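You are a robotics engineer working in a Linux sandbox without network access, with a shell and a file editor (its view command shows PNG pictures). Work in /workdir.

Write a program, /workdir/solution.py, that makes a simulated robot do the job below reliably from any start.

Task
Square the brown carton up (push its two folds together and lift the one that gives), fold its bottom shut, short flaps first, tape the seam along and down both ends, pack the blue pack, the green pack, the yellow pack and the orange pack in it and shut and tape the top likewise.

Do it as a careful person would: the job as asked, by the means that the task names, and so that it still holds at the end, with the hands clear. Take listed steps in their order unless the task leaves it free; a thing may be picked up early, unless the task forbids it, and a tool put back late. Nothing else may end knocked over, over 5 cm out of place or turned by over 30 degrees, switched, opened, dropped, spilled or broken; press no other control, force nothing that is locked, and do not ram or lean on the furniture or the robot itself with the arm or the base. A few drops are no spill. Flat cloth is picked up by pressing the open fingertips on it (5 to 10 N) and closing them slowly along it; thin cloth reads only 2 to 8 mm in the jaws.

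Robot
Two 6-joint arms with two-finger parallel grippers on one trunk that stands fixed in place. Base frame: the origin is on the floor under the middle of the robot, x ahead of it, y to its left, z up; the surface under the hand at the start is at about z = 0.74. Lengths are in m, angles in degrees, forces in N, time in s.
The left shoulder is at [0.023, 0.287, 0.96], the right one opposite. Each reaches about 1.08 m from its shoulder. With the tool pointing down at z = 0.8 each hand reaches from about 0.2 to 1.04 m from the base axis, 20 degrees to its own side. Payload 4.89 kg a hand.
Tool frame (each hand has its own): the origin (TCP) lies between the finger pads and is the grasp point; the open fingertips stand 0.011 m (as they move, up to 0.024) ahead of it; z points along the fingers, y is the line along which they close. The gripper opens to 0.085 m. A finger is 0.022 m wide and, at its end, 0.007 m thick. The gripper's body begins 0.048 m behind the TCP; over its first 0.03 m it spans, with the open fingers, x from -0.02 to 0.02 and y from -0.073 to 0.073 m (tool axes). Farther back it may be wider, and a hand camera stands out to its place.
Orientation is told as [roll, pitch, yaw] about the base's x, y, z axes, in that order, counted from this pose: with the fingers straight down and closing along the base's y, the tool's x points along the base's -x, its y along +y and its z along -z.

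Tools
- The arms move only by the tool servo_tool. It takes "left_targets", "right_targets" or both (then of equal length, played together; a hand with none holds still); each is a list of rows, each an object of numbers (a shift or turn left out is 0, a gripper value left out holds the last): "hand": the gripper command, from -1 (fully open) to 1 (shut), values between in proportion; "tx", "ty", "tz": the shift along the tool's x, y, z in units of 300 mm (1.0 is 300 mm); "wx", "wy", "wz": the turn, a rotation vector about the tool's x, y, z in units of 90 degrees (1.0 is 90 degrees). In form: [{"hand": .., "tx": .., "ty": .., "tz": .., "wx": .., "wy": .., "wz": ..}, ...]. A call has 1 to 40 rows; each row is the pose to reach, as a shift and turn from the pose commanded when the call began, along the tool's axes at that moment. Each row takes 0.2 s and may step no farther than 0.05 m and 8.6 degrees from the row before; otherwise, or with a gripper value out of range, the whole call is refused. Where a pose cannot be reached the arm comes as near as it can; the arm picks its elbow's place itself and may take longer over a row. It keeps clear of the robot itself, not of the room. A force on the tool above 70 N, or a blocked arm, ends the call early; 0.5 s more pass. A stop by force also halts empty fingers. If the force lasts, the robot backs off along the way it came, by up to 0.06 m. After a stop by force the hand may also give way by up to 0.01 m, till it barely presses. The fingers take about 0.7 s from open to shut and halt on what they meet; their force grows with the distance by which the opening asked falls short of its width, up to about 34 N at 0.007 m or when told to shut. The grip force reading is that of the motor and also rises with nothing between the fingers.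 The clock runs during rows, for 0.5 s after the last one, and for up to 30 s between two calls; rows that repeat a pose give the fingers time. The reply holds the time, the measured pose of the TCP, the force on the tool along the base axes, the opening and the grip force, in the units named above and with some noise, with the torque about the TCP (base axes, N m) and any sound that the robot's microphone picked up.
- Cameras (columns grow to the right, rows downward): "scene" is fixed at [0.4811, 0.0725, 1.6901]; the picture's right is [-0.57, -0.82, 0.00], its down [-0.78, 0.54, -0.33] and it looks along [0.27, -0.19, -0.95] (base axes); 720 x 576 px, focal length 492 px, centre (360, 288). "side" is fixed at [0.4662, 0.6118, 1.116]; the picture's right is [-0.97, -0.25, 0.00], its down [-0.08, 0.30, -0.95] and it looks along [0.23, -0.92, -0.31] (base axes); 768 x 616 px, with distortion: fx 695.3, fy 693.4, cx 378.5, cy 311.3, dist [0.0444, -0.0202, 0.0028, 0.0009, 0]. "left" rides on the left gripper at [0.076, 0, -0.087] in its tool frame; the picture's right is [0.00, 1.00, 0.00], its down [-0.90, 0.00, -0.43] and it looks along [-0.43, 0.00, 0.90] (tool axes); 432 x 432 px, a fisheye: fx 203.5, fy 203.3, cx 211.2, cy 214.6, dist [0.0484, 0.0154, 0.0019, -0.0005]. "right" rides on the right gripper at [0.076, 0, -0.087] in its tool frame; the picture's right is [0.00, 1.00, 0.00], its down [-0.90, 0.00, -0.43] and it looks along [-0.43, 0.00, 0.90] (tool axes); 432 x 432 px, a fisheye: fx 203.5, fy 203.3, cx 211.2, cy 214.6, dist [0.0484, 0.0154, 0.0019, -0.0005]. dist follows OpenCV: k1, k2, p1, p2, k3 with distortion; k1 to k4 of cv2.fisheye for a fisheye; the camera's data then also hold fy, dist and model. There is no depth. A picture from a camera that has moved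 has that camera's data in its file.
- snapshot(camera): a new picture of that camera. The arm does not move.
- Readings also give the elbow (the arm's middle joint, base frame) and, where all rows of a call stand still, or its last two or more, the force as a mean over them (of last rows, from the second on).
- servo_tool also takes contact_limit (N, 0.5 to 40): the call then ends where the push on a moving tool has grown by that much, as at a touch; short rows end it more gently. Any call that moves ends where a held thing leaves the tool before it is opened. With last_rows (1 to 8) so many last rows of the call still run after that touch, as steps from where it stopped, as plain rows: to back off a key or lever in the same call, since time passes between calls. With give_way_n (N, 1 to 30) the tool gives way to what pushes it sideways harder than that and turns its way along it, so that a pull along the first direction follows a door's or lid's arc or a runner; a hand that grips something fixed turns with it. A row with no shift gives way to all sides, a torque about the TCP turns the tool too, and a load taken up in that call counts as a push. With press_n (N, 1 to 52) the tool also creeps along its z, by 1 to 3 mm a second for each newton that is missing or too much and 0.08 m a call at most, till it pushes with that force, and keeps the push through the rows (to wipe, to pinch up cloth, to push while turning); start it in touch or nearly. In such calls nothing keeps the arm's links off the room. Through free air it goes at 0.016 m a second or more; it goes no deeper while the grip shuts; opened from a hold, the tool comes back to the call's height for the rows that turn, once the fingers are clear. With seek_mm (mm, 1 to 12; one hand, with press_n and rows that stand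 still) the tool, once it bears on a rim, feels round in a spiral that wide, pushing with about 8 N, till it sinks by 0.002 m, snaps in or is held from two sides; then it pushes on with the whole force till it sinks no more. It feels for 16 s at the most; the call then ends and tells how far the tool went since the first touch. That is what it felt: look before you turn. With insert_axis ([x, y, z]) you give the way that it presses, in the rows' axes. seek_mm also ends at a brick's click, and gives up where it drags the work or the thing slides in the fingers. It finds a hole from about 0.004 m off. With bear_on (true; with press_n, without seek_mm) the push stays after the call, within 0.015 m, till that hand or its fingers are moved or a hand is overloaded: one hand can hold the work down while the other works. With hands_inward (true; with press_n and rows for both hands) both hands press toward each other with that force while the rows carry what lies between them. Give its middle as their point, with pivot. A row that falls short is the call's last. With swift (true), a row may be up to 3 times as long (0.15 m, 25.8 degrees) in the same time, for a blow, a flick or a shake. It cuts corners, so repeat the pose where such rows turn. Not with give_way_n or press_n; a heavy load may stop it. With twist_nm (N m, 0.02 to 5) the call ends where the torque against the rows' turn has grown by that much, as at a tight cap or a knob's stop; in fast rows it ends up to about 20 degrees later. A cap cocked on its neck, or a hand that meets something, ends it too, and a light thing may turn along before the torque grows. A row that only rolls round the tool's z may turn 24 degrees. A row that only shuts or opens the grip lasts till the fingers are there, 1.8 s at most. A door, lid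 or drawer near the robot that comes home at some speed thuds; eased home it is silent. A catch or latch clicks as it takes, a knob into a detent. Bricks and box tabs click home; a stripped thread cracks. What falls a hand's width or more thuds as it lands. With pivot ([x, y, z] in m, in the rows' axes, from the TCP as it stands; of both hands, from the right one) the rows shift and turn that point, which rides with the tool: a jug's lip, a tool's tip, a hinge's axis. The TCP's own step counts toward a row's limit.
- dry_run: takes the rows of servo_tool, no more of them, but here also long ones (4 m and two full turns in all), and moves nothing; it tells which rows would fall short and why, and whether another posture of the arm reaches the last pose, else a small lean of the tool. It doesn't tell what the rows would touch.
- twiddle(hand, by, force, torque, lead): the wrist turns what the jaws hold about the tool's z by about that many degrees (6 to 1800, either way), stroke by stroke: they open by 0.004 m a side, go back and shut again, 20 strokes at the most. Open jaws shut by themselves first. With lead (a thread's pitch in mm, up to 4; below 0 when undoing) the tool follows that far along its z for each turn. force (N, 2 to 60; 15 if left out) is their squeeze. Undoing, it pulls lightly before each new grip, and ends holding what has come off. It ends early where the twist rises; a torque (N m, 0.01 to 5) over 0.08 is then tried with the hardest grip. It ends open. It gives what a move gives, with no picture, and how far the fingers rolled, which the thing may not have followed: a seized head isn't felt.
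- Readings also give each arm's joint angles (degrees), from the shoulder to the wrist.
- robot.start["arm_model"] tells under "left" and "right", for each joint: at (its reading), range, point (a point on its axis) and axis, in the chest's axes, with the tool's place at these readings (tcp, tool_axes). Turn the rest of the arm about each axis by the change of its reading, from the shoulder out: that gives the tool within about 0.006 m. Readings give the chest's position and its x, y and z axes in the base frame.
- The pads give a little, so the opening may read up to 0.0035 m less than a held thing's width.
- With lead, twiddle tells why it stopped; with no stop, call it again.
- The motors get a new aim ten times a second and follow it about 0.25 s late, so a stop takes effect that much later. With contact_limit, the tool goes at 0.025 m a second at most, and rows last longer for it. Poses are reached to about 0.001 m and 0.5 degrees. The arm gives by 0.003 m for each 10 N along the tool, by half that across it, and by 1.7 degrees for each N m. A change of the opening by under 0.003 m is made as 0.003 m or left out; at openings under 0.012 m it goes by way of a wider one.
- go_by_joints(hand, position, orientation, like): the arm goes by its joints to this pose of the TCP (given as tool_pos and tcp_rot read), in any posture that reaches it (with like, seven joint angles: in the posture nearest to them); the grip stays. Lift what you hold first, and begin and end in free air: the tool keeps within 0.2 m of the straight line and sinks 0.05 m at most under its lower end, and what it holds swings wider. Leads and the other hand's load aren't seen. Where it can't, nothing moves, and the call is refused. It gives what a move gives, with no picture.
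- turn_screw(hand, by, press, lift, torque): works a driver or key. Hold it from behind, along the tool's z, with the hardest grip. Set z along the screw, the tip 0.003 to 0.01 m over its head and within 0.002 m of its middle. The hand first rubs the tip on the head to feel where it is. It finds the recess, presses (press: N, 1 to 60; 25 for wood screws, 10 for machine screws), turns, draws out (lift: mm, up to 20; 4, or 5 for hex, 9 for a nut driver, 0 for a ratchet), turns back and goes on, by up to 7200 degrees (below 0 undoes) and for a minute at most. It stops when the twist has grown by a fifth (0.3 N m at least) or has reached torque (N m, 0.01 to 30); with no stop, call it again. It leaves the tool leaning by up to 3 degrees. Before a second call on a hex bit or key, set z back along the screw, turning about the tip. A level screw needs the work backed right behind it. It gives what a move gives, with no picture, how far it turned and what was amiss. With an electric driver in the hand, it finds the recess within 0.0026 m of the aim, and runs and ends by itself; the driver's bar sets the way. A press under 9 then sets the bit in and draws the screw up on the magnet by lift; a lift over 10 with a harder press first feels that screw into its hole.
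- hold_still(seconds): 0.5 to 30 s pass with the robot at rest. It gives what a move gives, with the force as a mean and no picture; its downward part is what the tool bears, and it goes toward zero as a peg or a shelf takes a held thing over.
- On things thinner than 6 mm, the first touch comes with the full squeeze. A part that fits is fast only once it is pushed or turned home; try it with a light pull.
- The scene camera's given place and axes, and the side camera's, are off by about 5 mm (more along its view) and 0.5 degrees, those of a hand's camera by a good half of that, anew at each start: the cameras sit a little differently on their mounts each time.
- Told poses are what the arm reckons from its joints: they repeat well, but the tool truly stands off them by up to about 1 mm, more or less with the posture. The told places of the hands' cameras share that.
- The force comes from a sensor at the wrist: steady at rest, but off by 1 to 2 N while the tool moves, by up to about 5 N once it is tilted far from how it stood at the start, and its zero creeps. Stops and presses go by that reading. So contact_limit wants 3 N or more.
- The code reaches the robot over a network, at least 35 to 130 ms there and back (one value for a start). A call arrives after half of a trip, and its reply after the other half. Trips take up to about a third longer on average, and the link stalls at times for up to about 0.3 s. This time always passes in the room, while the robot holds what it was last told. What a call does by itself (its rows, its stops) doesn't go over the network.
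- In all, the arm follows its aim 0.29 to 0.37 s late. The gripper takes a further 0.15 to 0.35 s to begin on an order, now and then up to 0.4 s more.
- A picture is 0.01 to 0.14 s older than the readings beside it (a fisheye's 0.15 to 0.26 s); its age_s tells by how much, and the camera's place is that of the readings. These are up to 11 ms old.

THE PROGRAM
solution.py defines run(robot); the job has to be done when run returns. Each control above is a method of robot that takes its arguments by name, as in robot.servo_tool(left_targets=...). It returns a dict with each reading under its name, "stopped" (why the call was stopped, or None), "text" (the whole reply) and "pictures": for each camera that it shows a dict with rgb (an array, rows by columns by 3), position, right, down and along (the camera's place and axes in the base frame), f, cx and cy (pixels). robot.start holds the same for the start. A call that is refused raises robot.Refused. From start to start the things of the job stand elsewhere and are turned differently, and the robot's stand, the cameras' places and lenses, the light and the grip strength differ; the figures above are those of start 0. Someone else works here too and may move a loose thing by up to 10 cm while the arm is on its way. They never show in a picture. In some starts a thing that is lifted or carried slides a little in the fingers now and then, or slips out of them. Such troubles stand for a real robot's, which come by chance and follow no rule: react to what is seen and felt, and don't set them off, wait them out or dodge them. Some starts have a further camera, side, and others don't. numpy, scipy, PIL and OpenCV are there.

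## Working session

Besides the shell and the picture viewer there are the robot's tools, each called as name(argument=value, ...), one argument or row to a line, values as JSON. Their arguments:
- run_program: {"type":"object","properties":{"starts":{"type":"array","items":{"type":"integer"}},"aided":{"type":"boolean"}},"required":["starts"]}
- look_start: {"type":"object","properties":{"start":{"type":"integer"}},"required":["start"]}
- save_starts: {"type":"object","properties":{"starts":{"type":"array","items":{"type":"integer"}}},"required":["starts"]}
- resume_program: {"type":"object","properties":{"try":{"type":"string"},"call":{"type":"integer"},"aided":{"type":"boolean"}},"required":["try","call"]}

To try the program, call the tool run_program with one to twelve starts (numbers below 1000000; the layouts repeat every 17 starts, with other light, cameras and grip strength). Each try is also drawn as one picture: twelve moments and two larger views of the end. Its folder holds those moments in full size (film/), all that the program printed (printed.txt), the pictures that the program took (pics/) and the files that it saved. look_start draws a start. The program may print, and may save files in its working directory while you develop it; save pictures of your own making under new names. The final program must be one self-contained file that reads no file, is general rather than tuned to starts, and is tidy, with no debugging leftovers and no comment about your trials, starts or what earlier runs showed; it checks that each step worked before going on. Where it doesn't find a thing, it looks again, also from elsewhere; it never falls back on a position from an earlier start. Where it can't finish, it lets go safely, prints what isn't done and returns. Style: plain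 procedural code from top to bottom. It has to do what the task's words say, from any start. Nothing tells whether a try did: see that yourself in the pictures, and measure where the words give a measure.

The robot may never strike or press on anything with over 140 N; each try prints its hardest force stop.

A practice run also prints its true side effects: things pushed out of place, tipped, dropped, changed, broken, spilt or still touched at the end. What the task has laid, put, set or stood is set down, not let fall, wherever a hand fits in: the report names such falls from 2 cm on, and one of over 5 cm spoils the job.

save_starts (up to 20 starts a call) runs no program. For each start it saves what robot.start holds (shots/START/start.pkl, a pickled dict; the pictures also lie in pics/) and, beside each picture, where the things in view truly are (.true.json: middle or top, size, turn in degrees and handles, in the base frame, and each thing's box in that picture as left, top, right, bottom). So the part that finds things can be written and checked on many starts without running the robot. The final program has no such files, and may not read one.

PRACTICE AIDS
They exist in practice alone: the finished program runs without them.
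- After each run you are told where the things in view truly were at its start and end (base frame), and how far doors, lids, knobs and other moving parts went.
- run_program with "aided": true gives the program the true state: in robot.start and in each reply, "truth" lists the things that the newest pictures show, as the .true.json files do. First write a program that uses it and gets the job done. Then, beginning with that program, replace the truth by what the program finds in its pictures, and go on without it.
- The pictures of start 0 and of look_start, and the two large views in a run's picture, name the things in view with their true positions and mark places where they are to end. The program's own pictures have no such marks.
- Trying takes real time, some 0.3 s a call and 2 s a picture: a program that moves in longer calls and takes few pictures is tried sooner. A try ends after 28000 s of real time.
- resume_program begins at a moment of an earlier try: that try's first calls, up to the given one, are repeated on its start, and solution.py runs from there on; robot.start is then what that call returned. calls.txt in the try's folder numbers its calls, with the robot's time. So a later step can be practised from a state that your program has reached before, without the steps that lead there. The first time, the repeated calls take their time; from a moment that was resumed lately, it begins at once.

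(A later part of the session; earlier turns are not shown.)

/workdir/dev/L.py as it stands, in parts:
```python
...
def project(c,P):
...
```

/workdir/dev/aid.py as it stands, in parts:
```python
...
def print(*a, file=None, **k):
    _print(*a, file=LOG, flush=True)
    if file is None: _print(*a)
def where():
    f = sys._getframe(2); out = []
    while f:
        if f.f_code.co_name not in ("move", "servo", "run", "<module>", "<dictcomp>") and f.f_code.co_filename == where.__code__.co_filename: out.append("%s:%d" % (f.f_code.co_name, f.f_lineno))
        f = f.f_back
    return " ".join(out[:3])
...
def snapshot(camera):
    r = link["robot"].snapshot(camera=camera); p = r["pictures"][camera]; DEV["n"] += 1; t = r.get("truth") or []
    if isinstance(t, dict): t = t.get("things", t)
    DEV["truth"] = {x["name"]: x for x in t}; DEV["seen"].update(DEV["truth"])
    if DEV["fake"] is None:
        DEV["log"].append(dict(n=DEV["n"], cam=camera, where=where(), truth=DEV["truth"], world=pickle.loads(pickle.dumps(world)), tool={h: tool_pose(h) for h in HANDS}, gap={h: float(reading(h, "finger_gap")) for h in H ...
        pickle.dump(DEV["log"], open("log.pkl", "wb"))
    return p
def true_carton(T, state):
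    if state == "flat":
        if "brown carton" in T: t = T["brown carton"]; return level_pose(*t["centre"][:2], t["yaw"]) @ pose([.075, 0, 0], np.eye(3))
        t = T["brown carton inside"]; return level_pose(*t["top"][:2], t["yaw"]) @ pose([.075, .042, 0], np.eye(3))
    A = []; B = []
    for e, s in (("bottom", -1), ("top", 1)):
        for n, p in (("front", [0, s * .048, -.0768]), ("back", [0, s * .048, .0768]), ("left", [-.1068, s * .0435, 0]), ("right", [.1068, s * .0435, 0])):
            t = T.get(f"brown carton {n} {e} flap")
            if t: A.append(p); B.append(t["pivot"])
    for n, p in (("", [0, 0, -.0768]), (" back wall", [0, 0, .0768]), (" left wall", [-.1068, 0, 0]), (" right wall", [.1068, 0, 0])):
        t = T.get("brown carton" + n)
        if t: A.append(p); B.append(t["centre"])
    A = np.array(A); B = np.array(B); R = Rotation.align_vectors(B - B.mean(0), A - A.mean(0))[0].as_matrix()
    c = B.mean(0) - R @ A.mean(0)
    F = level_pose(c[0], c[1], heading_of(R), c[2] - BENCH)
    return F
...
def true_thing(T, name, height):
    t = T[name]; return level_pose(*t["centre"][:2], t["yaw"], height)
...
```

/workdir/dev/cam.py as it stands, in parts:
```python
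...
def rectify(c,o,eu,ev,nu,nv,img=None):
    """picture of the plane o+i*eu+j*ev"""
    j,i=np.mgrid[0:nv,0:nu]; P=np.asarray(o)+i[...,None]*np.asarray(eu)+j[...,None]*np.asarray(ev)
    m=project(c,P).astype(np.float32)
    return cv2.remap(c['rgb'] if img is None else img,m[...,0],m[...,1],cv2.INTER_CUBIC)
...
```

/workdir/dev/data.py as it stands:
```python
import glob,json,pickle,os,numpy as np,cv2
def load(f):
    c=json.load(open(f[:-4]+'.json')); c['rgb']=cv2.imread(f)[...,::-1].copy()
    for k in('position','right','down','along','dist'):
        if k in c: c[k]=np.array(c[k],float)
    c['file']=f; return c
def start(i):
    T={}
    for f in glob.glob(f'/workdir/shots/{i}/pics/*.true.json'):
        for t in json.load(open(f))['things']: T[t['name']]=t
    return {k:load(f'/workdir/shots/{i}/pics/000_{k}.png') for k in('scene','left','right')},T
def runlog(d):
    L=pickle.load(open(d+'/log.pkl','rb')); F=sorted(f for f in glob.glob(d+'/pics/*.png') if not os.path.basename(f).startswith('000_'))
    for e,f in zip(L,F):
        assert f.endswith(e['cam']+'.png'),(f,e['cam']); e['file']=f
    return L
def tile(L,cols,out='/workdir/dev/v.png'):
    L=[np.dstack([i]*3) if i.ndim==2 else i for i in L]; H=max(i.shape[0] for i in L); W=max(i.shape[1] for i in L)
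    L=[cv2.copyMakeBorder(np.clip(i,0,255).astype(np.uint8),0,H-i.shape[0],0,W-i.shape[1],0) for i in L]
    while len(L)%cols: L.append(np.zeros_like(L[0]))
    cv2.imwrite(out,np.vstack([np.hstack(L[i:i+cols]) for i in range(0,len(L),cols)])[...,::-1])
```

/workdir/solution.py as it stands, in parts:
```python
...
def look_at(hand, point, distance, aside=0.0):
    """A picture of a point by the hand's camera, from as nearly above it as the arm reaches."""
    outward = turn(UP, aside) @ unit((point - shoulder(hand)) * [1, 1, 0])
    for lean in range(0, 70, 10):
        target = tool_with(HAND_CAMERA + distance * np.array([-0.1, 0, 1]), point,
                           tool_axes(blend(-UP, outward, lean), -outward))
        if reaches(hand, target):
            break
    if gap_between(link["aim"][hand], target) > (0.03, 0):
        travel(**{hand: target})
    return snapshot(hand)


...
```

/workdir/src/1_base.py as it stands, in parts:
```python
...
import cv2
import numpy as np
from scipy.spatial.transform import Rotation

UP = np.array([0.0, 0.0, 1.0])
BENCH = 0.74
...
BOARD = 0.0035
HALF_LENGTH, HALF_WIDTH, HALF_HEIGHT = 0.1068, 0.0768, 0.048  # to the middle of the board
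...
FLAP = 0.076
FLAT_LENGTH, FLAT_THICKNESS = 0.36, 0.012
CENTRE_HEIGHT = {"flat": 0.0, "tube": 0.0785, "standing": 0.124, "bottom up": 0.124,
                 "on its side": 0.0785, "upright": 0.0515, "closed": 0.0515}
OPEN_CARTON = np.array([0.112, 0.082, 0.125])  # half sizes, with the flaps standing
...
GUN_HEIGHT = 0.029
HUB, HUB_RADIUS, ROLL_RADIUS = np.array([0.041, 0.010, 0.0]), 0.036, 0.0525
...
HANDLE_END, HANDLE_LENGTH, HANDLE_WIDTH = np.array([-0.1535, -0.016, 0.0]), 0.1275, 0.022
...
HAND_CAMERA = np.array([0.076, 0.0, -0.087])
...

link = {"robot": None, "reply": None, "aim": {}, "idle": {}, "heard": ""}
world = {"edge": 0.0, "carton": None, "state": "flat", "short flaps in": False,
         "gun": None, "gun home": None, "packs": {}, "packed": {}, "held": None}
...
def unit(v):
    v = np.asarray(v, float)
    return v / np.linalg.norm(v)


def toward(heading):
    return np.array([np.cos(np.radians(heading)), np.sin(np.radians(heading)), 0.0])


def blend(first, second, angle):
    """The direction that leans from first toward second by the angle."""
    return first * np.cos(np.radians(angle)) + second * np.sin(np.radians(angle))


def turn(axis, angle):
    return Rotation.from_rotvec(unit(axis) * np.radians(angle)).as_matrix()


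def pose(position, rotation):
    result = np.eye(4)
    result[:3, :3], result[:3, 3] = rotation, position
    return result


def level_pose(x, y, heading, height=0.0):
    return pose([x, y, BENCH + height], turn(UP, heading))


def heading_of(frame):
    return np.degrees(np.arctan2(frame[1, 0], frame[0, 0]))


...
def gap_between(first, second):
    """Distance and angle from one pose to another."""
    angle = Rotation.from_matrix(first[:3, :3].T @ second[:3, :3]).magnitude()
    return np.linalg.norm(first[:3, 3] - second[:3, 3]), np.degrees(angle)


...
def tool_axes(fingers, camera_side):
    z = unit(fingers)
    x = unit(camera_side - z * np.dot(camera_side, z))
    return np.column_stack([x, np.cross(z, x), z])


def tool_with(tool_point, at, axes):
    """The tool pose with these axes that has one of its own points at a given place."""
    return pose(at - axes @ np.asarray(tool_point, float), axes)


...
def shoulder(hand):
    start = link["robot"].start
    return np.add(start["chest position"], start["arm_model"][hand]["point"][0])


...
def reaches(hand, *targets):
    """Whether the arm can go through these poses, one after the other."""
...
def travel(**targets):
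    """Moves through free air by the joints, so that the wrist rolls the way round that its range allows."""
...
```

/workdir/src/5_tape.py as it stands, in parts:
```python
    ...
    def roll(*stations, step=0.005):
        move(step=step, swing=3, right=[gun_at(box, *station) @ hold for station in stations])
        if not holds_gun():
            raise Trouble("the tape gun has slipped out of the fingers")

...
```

View /workdir/dev/v.png

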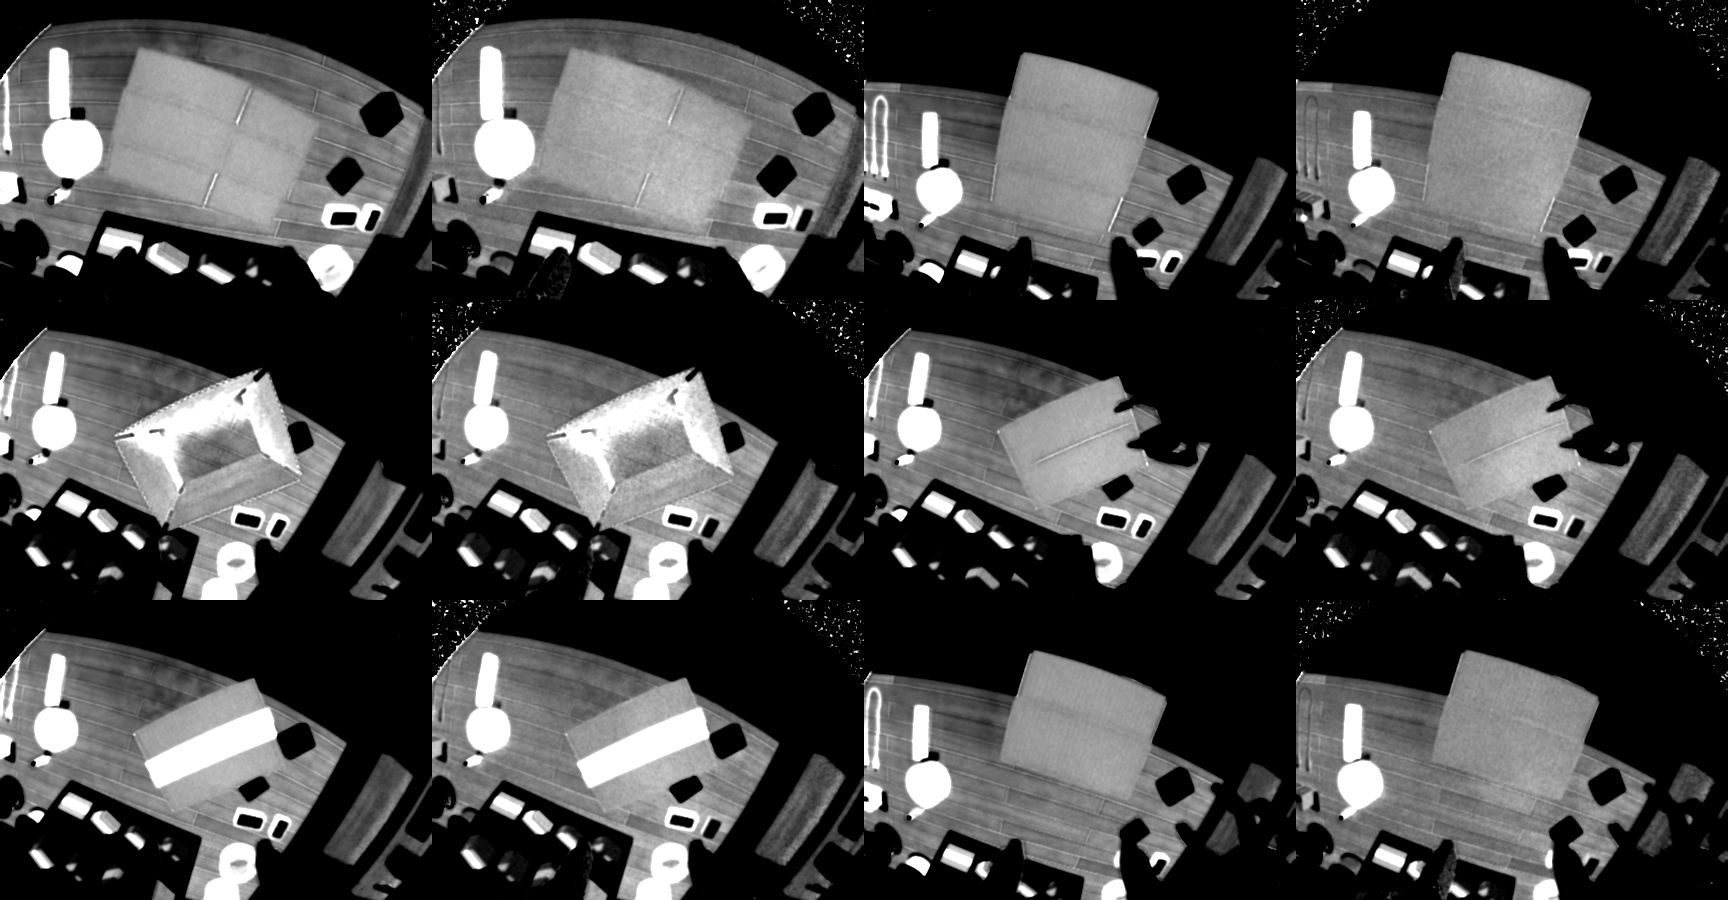

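```bash
cd /workdir/dev
python3 -c "
from data import *
from cam import project,rectify
out=[]
for i in range(17):
    P,T=start(i); c=P['scene']; print(i,c.get('model'),c.get('dist'),c['rgb'].shape,round(c['f']),c['position'].round(2),P['right'].get('model'),P['right']['rgb'].shape, round(P['right']['f']))
    out.append(cv2.resize(rectify(c,[1.15,.4,.75],[0,-.0027,0],[-.0027,0,0],430,250),None,fx=1,fy=1))
tile(out,4)
"
```

```text
0 None None (576, 720, 3) 492 [0.48 0.07 1.69] fisheye (432, 432, 3) 204Traceback (most recent call last):
  File "<string>", line 7, in <module>
    out.append(cv2.resize(rectify(c,[1.15,.4,.75],[0,-.0027,0],[-.0027,0,0],430,250),None,fx=1,fy=1))
                          ~~~~~~~^^^^^^^^^^^^^^^^^^^^^^^^^^^^^^^^^^^^^^^^^^^^^^^^^^^
  File "/workdir/dev/cam.py", line 26, in rectify
    j,i=np.mgrid[0:nv,0:nu]; P=np.asarray(o)+i[...,None]*np.asarray(eu)+j[...,None]*np.asarray(ev)
        ^^
NameError: name 'np' is not defined. Did you mean: 'nu'?
```

View /workdir/dev/v.png

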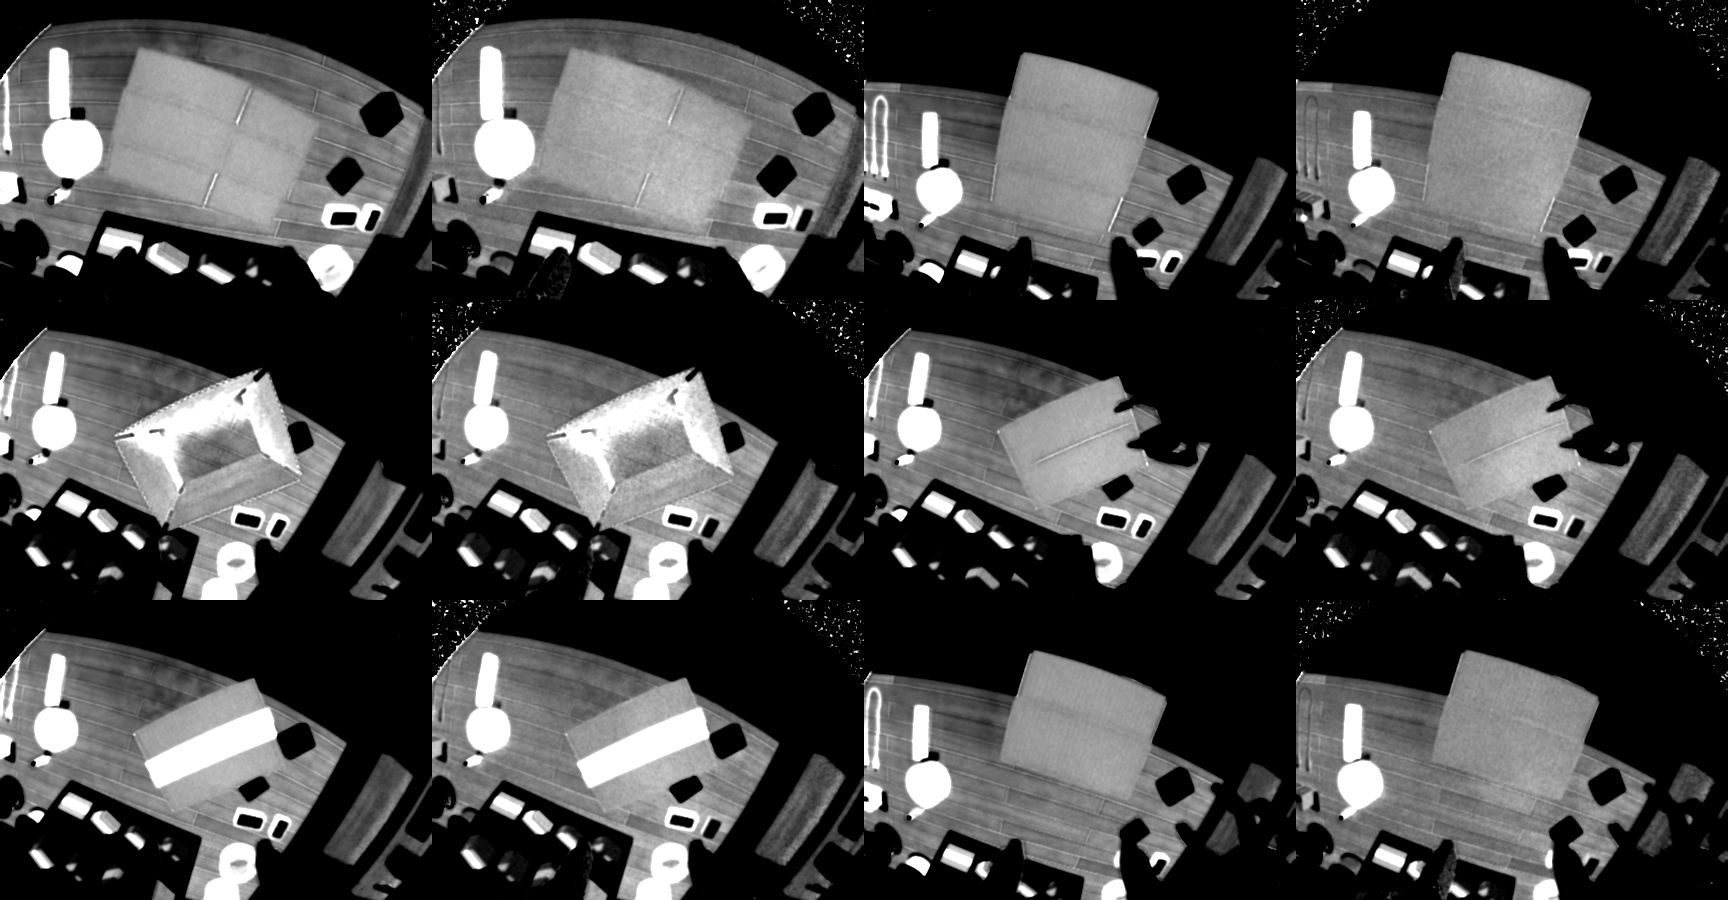

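```bash
cd /workdir/dev; python3 -c "
from data import *
from L import project,rectify
out=[]
for i in range(17):
    P,T=start(i); c=P['scene']; print(i,c.get('model'),c.get('dist'),c['rgb'].shape,round(c['f']),c['position'].round(2),P['right'].get('model'),P['right']['rgb'].shape, round(P['right']['f']))
    out.append(cv2.resize(rectify(c,[1.15,.4,.75],[0,-.003,0],[-.003,0,0],380,225),None,fx=1,fy=1))
tile(out,4)
"
```

```text
0 None None (576, 720, 3) 492 [0.48 0.07 1.69] fisheye (432, 432, 3) 204
1 None None (576, 720, 3) 618 [ 0.46 -0.26  1.68] fisheye (432, 432, 3) 204
2 None None (576, 720, 3) 750 [0.43 0.28 2.07] fisheye (432, 432, 3) 204
3 None None (576, 720, 3) 586 [ 0.56 -0.05  1.77] fisheye (432, 432, 3) 204
4 None None (576, 720, 3) 645 [ 0.63 -0.24  1.75] fisheye (432, 432, 3) 204
5 None None (576, 720, 3) 558 [0.6  0.08 1.73] fisheye (432, 432, 3) 204
6 None None (576, 720, 3) 627 [0.64 0.15 1.76] fisheye (432, 432, 3) 204
7 None None (576, 720, 3) 579 [0.54 0.   1.74] fisheye (432, 432, 3) 204
8 None None (576, 720, 3) 494 [0.5  0.04 1.75] fisheye (432, 432, 3) 204
9 None None (576, 720, 3) 588 [ 0.52 -0.16  1.76] fisheye (432, 432, 3) 204
10 None None (576, 720, 3) 602 [ 0.75 -0.32  1.77] fisheye (432, 432, 3) 204
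11 None None (576, 720, 3) 721 [ 0.33 -0.16  1.71] fisheye (432, 432, 3) 204
12 None None (576, 720, 3) 701 [ 0.37 -0.12  1.74] fisheye (432, 432, 3) 204
13 None None (576, 720, 3) 491 [0.53 0.03 1.75] fisheye (432, 432, 3) 204
14 None None (576, 720, 3) 564 [0.57 0.11 1.72] fisheye (432, 432, 3) 204
15 None None (576, 720, 3) 467 [0.58 0.05 1.76] fisheye (432, 432, 3) 204
16 None None (576, 720, 3) 642 [ 0.59 -0.16  1.77] fisheye (432, 432, 3) 204
```

View /workdir/dev/v.png

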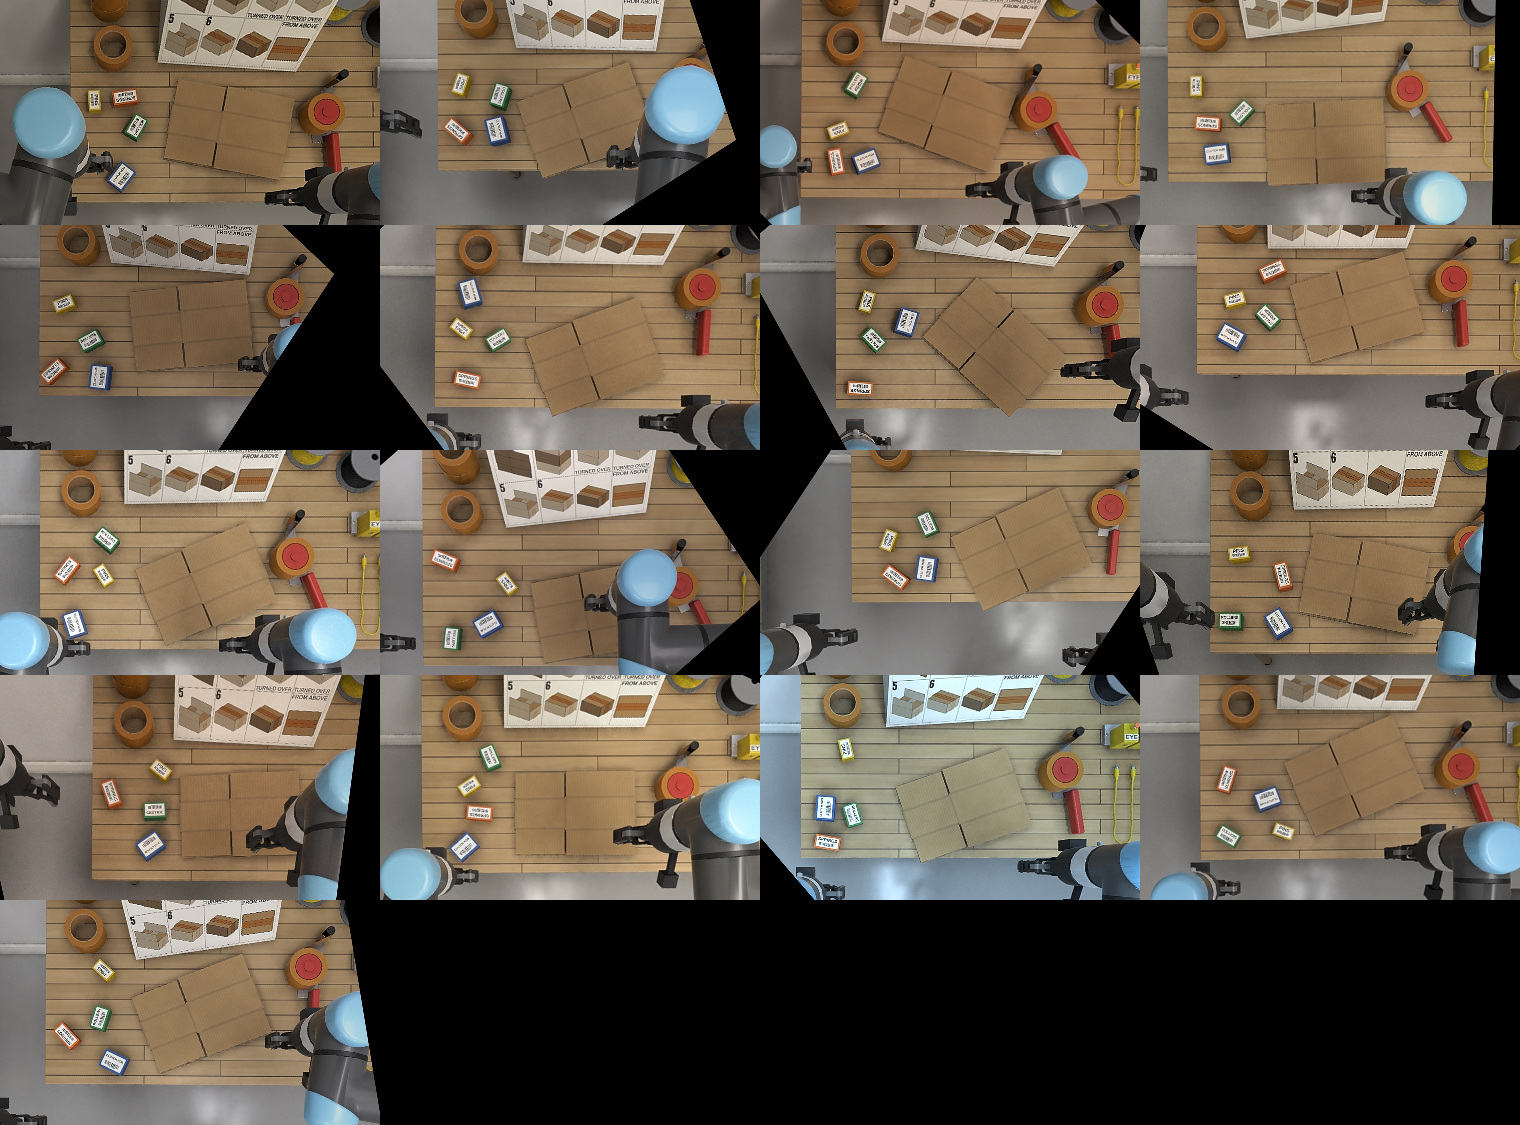

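```bash
cd /workdir/dev; cat > col.py <<'E'
from data import *
from L import project,rectify
np.set_printoptions(precision=2,suppress=True,linewidth=170)
def tint(c):
    l=np.log(cv2.GaussianBlur(c['rgb'].astype(np.float32),(0,0),0.6)+4); return np.dstack([l[...,0]-l[...,1],l[...,1]-l[...,2],l.mean(2)])
def samp(im,uv):
    uv=uv.reshape(-1,1,2).astype(np.float32); return cv2.remap(im,uv[...,0],uv[...,1],cv2.INTER_LINEAR,borderValue=(np.nan,)*3).reshape(len(uv),-1)
W=np.zeros((700,900,3),np.uint8)+255
cols={'blue':(0,0,255),'green':(0,160,0),'yellow':(200,200,0),'orange':(255,120,0),'gun':(255,0,0)}
for i in range(17):
    P,T=start(i)
    for cam in ('scene','left','right'):
        c=P[cam]; t=tint(c); g=np.stack(np.meshgrid(np.arange(.72,.92,.01),np.arange(-.6,.1,.01),[.74]),-1).reshape(-1,3)
        s=samp(t,project(c,g)); s=s[np.isfinite(s[:,0])]; s=s[s[:,2]>np.percentile(s[:,2],90)-.7]; wood=np.median(s,0)
        if cam=='scene': print(i,wood)
        for n in cols:
            th=T.get(n+' pack' if n!='gun' else 'red tape gun')
            if not th: continue
            g=np.array(th['centre'])+np.stack(np.meshgrid(np.arange(-.035,.035,.002),np.arange(-.035,.035,.002),[0.01]),-1).reshape(-1,3)
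            if cam!='scene' and np.linalg.norm(g.mean(0)-c['position'])>.48: continue
            s=samp(t,project(c,g)); s=s[np.isfinite(s[:,0])]-wood
            for p in s[::2]:
                if p[2]>-1.6: cv2.circle(W,(int(300+p[0]*300),int(300-p[1]*250)),1,cols[n],-1)
for k in np.arange(-1,2,.25):
    cv2.line(W,(int(300+k*300),0),(int(300+k*300),699),(0,0,0) if k==0 else (200,200,200)); cv2.line(W,(0,int(300-k*250)),(899,int(300-k*250)),(0,0,0) if k==0 else (200,200,200))
tile([W],1)
E
python3 col.py
```

```text
0 [0.24 0.37 4.6 ]
1 [0.2  0.31 4.71]
2 [0.28 0.37 4.67]
3 [0.2  0.32 4.78]
4 [0.23 0.32 4.51]
5 [0.22 0.31 4.78]
6 [0.21 0.31 4.69]
7 [0.21 0.31 4.79]
8 [0.19 0.3  4.86]
9 [0.19 0.27 4.77]
10 [0.19 0.31 4.8 ]
11 [0.21 0.33 4.71]
12 [0.25 0.35 4.71]
13 [0.21 0.34 4.84]
14 [0.03 0.17 4.97]
15 [0.21 0.31 4.71]
16 [0.19 0.3  4.79]
```

View /workdir/dev/v.png

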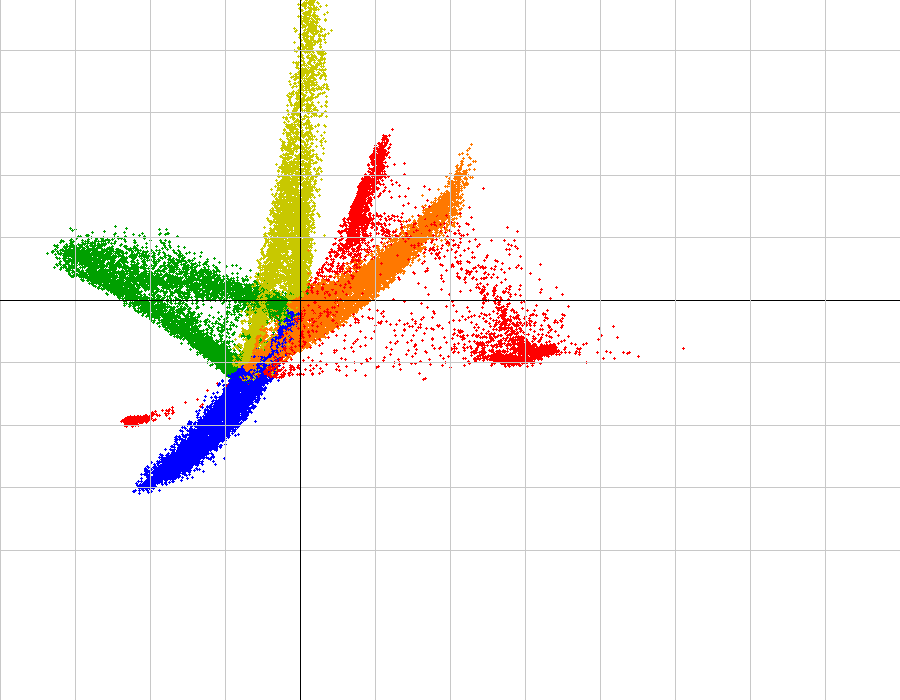

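```bash
cd /workdir; cat > src/2_look.py <<'E'
# ---------------------------------------------------------------- cameras

def sample(picture, image, points):
    """The values of an image of this picture's size where the points appear; NaN outside it."""
    axes = np.transpose([picture["right"], picture["down"], picture["along"]])
    x, y, z = ((np.reshape(points, (-1, 3)) - picture["position"]) @ axes).T
    off = np.hypot(x, y) + 1e-9
    if picture.get("model") == "fisheye":
        angle = np.arctan2(off, z)
        scale = angle * np.polyval([*picture["dist"][::-1], 1], angle ** 2) / off
    else:
        scale = 1 / np.maximum(z, 1e-3)
    pixels = [picture["cy"] + picture.get("fy", picture["f"]) * y * scale, picture["cx"] + picture["f"] * x * scale]
    return ndimage.map_coordinates(image, pixels, order=1, cval=np.nan).reshape(np.shape(points)[:-1])


def rays(picture, pixels):
    """The directions in which the camera sees these pixels (column, row)."""
    lens = np.array([[picture["f"], 0, picture["cx"]], [0, picture.get("fy", picture["f"]), picture["cy"]], [0, 0, 1]])
    pixels = np.reshape(pixels, (-1, 1, 2)).astype(float)
    if picture.get("model") == "fisheye":
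        flat = cv2.fisheye.undistortPoints(pixels, lens, np.array(picture["dist"], float))
    else:
        flat = cv2.undistortPoints(pixels, lens, None)
    return flat[:, 0] @ np.array([picture["right"], picture["down"]]) + picture["along"]


def at_height(picture, pixels, height):
    """The points at this height over the bench that appear at these pixels."""
    directions, eye = rays(picture, pixels), np.asarray(picture["position"])
    return eye + directions * (BENCH + height - eye[2]) / np.minimum(directions[:, 2:], -1e-3)


def grid(*ranges):
    return np.stack(np.meshgrid(*ranges, indexing="ij"), axis=-1)


def with_tints(picture, camera):
    """Adds each pixel's tint and the nearest of the known tints. A camera's first picture must show the bench."""
    logs = np.log(cv2.GaussianBlur(picture["rgb"].astype(np.float32), (0, 0), 0.6) + 4)
    tint, light = logs[..., :2] - logs[..., 1:], logs.max(axis=2)
    if camera not in link["wood"]:
        points = grid(np.arange(0.72, 0.92, 0.01), np.arange(-0.6, 0.1, 0.01), [BENCH])
        seen = sample(picture, light, points)
        lit = points[seen > np.nanpercentile(seen, 80) - 0.5]
        link["wood"][camera] = [np.median(sample(picture, tint[..., k], lit)) for k in (0, 1)]
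    tint -= link["wood"][camera]
    nearest = np.argmin([np.linalg.norm(tint - np.float32(known), axis=2) for known in TINTS.values()], axis=0)
    dark = light < np.log(24)
    return {**picture, "warmth": np.where(dark, -0.5, tint.sum(axis=2)), "nearest": np.where(dark, 0, nearest)}


def coloured(picture, name):
    return (picture["nearest"] == list(TINTS).index(name)).astype(np.float32)


def snapshot(camera):
    return with_tints(link["robot"].snapshot(camera=camera)["pictures"][camera], camera)


def look_at(hand, point, distance, aside=0.0):
    """A picture of a point by the hand's camera, from as nearly above it as the arm reaches."""
    outward = turn(UP, aside) @ unit((point - shoulder(hand)) * [1, 1, 0])
    for lean in range(0, 70, 10):
        target = tool_with(HAND_CAMERA + distance * np.array([-0.1, 0, 1]), point,
                           tool_axes(blend(-UP, outward, lean), -outward))
        if reaches(hand, target):
            break
    shift, angle = gap_between(link["aim"][hand], target)
    if shift > 0.03 or angle > 12:
        travel(**{hand: target})
    return snapshot(hand)


# ---------------------------------------------------------------- outlines

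def outline_scores(picture, image, spans, height, places, width, rate):
    """For each place (x, y, heading) of a block, the mean rating of the image's steps across its outline.

    The columns of spans lead from the block's middle, which is at this height, to three of its faces.
    """
    eye = np.asarray(picture["position"])
    spans = Rotation.from_rotvec(np.radians(places[:, 2:]) * UP).as_matrix() @ spans
    centres = np.column_stack([places[:, :2], np.full(len(places), BENCH + height)])
    eye_in_block = np.linalg.solve(spans, (eye - centres)[..., None])[..., 0]
    which, edge = np.nonzero((eye_in_block[:, None] * BLOCK_EDGES > 1).sum(axis=2) == 1)
    outward, halves = (np.einsum("nij,nj->ni", spans[which], part[edge]) for part in (BLOCK_EDGES, BLOCK_EDGES == 0))
    sight = centres[which] + outward - eye
    normals = np.cross(halves, sight / np.linalg.norm(sight, axis=1, keepdims=True))
    lengths = np.linalg.norm(normals, axis=1) + 1e-9
    normals *= (np.sign((normals * outward).sum(axis=1)) * width / lengths)[:, None]
    count = 8 if width > 0.008 else 30
    points = (eye + sight)[:, None] + halves[:, None] * np.linspace(-0.9, 0.9, count)[:, None]
    inner, outer = (sample(picture, image, points + side * normals[:, None]) for side in (-1, 1))
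    ratings = np.nan_to_num(rate(inner, inner - outer)).mean(axis=1)
    return np.bincount(which, ratings * lengths, len(places)) / (np.bincount(which, lengths, len(places)) + 1e-9)


def fit_block(picture, image, spans, height, guess, reach, swing, rate):
    """Searches round the guess for the level pose in which a block's outline fits the image; with its score."""
    radius = np.linalg.norm(spans[:2].sum(axis=1))
    step = max(0.004, radius / 15)
    steps = np.array([step, step, np.degrees(step / radius)])
    counts = np.ceil(np.array([reach, reach, swing]) / steps)
    places = [*guess[:2, 3], heading_of(guess)] + grid(*[np.arange(-n, n + 1) for n in counts]).reshape(-1, 3) * steps
    pixel = np.linalg.norm([*guess[:2, 3], BENCH + height] - np.asarray(picture["position"])) / picture["f"]
    for _ in range(6):
        width = max(steps[0], 1.5 * pixel)
        blurred = cv2.GaussianBlur(image.astype(np.float32), (0, 0), 0.4 * width / pixel)
        scores = outline_scores(picture, blurred, spans, height, places, width, rate)
        best = places[np.argsort(-scores)[:20]]
        steps /= 2
        places = np.unique((best[:, None] + grid(*[(-1, 0, 1)] * 3).reshape(-1, 3) * steps).reshape(-1, 3).round(6), axis=0)
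    return scores.max(), level_pose(*best[0], height)


def patches(mask, least):
    """The convex outlines (pixels) of the mask's patches with at least this many pixels."""
    mask = cv2.morphologyEx(mask.astype(np.uint8), cv2.MORPH_CLOSE, np.ones((3, 3), np.uint8))
    hulls = [cv2.convexHull(line) for line in cv2.findContours(mask, cv2.RETR_EXTERNAL, cv2.CHAIN_APPROX_NONE)[0]]
    return [hull for hull in hulls if cv2.contourArea(hull) >= least]


def centre_and_area(picture, hull, height):
    moments = cv2.moments(at_height(picture, hull, height)[:, None, :2].astype(np.float32) * 1000)
    area = max(moments["m00"], 1e-9)
    return np.array([moments["m10"] / area / 1000, moments["m01"] / area / 1000, BENCH + height]), area / 1e6


E
cat > src/3_see.py <<'E'
# ---------------------------------------------------------------- finding things

def find_edge(picture):
    """The x of the bench's front edge, where the wood begins."""
    xs = np.arange(0.35, 0.85, 0.002)
    wood = np.nan_to_num(sample(picture, picture["warmth"], grid(xs, np.arange(-0.8, 0.1, 0.01), [BENCH])), nan=-1) > -0.25
    rises = (wood[6:] & ~wood[:-6]).mean(axis=(1, 2))
    return xs[3:-3][rises > 0.8 * rises.max()].max() - 0.004 if rises.max() > 0.2 else None


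def carton_block(state):
    """The spans of the block that the carton fills in this state, and the height of its middle."""
    length, width, tall = HALF_LENGTH + BOARD / 2, HALF_WIDTH + BOARD / 2, HALF_HEIGHT + FLAP
    half = {"flat": (FLAT_LENGTH / 2, tall, FLAT_THICKNESS / 2), "tube": (length, tall, width),
            "standing": (length, width, tall), "bottom up": (length, width, tall - FLAP / 2),
            "on its side": (length, tall - FLAP / 2, width), "upright": (length, width, tall - FLAP / 2),
            "closed": (length, width, HALF_HEIGHT + BOARD)}[state]
    spans = np.diag(half)
    spans[0, 2] = TUBE_SLANT * (state == "tube")
    return spans, half[2]


def find_carton(picture, state, guess, reach, swing):
    """The carton is a little warmer in tint than the wood, and much more so than the floor."""
    def rate(inner, step):
        return (np.tanh(step / 0.04) + 0.1 * np.clip(step, 0, 0.5)) * (inner > -0.2)

    spans, height = carton_block(state)
    middle = pose([0, -FLAP / 2 * (state == "on its side"), 0], np.eye(3))
    score, block = fit_block(picture, picture["warmth"], spans, height, guess @ middle, reach, swing, rate)
    block[2, 3] = BENCH + CENTRE_HEIGHT[state]
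    return score, block @ np.linalg.inv(middle)


def find_gun(picture):
    """The gun's frame from its red hub, ringed by tape, and its red handle; or None."""
    hulls = patches(coloured(picture, "red"), 60)
    for hull in hulls:
        hub, area = centre_and_area(picture, hull, 2 * GUN_HEIGHT)
        ring = hub + np.array([toward(angle) for angle in range(0, 360, 10)]) * (HUB_RADIUS + ROLL_RADIUS) / 2
        if abs(area / (np.pi * HUB_RADIUS ** 2) - 0.95) > 0.25 or not sample(picture, coloured(picture, "tape"), ring).mean() > 0.6:
            continue
        arm = HANDLE_END + [HANDLE_LENGTH / 2, 0, 0] - HUB
        for other in hulls:
            handle, area = centre_and_area(picture, other, GUN_HEIGHT)
            offset = (handle - hub)[:2]
            if abs(np.linalg.norm(offset) - np.linalg.norm(arm)) < 0.012 and 0.9 < area / (HANDLE_LENGTH * HANDLE_WIDTH) < 2.2:
                heading = np.degrees(np.arctan2(offset[1], offset[0]) - np.arctan2(arm[1], arm[0]))
                return level_pose(*hub[:2], heading, GUN_HEIGHT) @ pose(-HUB, np.eye(3))
    return None


def find_pack(picture, name, size):
    """The score and the frame of the best fit of a pack to the patches of its colour."""
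    def rate(inner, step):
        return step

    fits = [(0.0, None)]
    for hull in patches(coloured(picture, name), 60):
        centre, area = centre_and_area(picture, hull, size[2] / 2)
        if 0.6 < area / (size[0] * size[1]) < 3 and world["edge"] < centre[0] < world["edge"] + 0.6 and abs(centre[1]) < 0.6:
            filled = cv2.fillConvexPoly(np.zeros(picture["warmth"].shape, np.float32), hull, 1)
            fits.append(fit_block(picture, filled, np.diag(size) / 2, size[2] / 2, level_pose(*centre[:2], 0), 0.012, 90, rate))
    return max(fits, key=lambda fit: fit[0])


E
python3 - <<'E'
import re
p='/workdir/src/1_base.py'; s=open(p).read()
s=s.replace("import numpy as np\n","import numpy as np\nfrom scipy import ndimage\n")
s=s.replace('''link = {"robot": None, "reply": None, "aim": {}, "idle": {}, "heard": ""}''','''# Tints: log(red / green) and log(green / blue), less those of the bench's wood.
TINTS = {"grey": (-0.2, -0.3), "wood": (0.0, 0.0), "tape": (0.2, 0.42), "red": (0.68, -0.2), "arm": (-0.57, -0.45),
         "blue": (-0.4, -0.62), "green": (-0.6, 0.08), "yellow": (-0.02, 0.75), "orange": (0.42, 0.27)}

# The middles of the twelve edges of a block that spans from -1 to 1.
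BLOCK_EDGES = np.array([np.roll([0, a, b], axis) for axis in range(3) for a in (-1, 1) for b in (-1, 1)])

link = {"robot": None, "reply": None, "aim": {}, "idle": {}, "heard": "", "wood": {}}''')
s=s.replace("FLAT_LENGTH, FLAT_THICKNESS = 0.36, 0.012\n","FLAT_LENGTH, FLAT_THICKNESS = 0.36, 0.012\nTUBE_SLANT = 0.014  # how far the top of the opened carton springs back from over its middle\n")
open(p,'w').write(s)
E
cat > dev/vis.py <<'E'
import sys,time; sys.path.insert(0,'/workdir/dev')
from data import *
for f in ('1_base','2_look','3_see'): exec(compile(open(f'/workdir/src/{f}.py').read(),f,'exec'))
src=open('/workdir/dev/aid.py').read(); exec(src[src.index('def true_carton'):])
np.set_printoptions(precision=1,suppress=True,linewidth=170)
EDGES = [0.544, 0.638, 0.56, 0.61, 0.64, 0.592, 0.602, 0.70, 0.556, 0.51, 0.70, 0.55, 0.55, 0.552, 0.58, 0.596, 0.608]
def err(F,G,mod=360):
    if F is None: return '   none        '
    d=(F-G)[:2,3]*1000; return '%5.1f %5.1f %5.1f'%(*d,(heading_of(F)-heading_of(G)+mod/2)%mod-mod/2)
E
cat > dev/v1.py <<'E'
from vis import *
for i in range(17):
    P,T=start(i); link['wood']={}; world['edge']=EDGES[i]
    for cam in ('scene','right'):
        p=with_tints(P[cam],cam); t=time.time()
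        s,F=find_carton(p,'flat',level_pose(.77,-.27,-95),.2,50); t=time.time()-t
        e=find_edge(p)
        o='%2d %-5s edge %s | flat %.2f %s %.1fs | gun %s'%(i,cam,e and '%5.1f'%(1000*(e-EDGES[i])),s,err(F,true_carton(T,'flat')),t,err(find_gun(p),true_thing(T,'red tape gun',GUN_HEIGHT)) if 'red tape gun' in T else '')
        print(o)
E
cd dev; python3 v1.py
```

```text
 0 scene edge   2.0 | flat 0.74  -3.6  11.7   0.5 0.6s | gun    none        
 0 right edge   0.0 | flat 0.44  -3.6 -32.0  -0.7 0.6s | gun    none        
 1 scene edge   2.0 | flat 0.51  -5.8   3.4  -0.2 0.6s | gun 
 1 right edge   2.0 | flat 0.53  -4.0  -7.5  -3.7 0.6s | gun 
 2 scene edge  -4.0 | flat 0.66   7.1   1.2  -0.8 0.5s | gun 
 2 right edge -14.0 | flat 0.47   3.5   0.7  -2.7 0.6s | gun 
 3 scene edge -10.0 | flat 0.88   6.0  -5.2   0.5 0.7s | gun 
 3 right edge -22.0 | flat 0.57 208.2 -84.4   7.1 0.6s | gun 
 4 scene edge   0.0 | flat 0.62 -13.3  11.0   0.1 0.6s | gun    none        
 4 right edge  10.0 | flat 0.45  26.3 -165.2  -1.0 0.7s | gun    none        
 5 scene edge  10.0 | flat 0.80   1.0   4.0  -0.4 0.7s | gun 
 5 right edge   0.0 | flat 0.54  -1.2  -1.5  -0.1 0.6s | gun 
 6 scene edge   0.0 | flat 0.80  -0.9  -4.5  -0.6 0.7s | gun    none        
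 6 right edge   2.0 | flat 0.47   5.0  -1.3  -2.0 0.5s | gun    none        
 7 scene edge   2.0 | flat 0.68   4.0   4.1  -0.6 0.6s | gun 
 7 right edge -16.0 | flat 0.63  36.8 -142.0  -1.7 0.6s | gun 
 8 scene edge  -2.0 | flat 0.76   3.5   0.6  -0.3 0.6s | gun 
 8 right edge  -8.0 | flat 0.50   4.4  -1.6   0.1 0.7s | gun 
 9 scene edge  -6.0 | flat 0.55 -15.2  97.5  -0.7 0.6s | gun 
 9 right edge  -8.0 | flat 0.53  19.8 -148.8  -0.6 0.5s | gun 
10 scene edge  -4.0 | flat 0.82  -7.4   1.0  -0.4 0.5s | gun  -8.1   0.0   2.8
10 right edge -12.0 | flat 0.54  -0.5  -2.2   1.1 0.6s | gun    none        
11 scene edge  -8.0 | flat 0.56  -4.3  11.8   0.2 0.6s | gun    none        
11 right edge  -8.0 | flat 0.40  -4.3  -7.3  -0.9 0.7s | gun    none        
12 scene edge -14.0 | flat 0.52  76.0  -0.4  -4.5 0.8s | gun 
12 right edge  -6.0 | flat 0.63  -2.3  -4.5  -1.2 0.7s | gun 
13 scene edge   8.0 | flat 0.75   9.4  -2.6  -0.6 0.6s | gun 
13 right edge  -2.0 | flat 0.54   3.5 -193.8   2.9 0.8s | gun 
14 scene edge  24.0 | flat 0.65   3.0   4.7   0.4 0.7s | gun  -6.2  11.4   2.0
14 right edge  10.0 | flat 0.50   2.1  -3.5  -0.4 0.6s | gun    none        
15 scene edge   4.0 | flat 0.81   1.3  -5.3   1.5 0.7s | gun    none        
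15 right edge   0.0 | flat 0.45   0.8  -3.5   0.6 0.6s | gun    none        
16 scene edge -10.0 | flat 0.76  -4.2 -10.2  -0.7 0.5s | gun    none        
16 right edge  -4.0 | flat 0.42   4.0  -5.2  -0.8 0.5s | gun    none        
```

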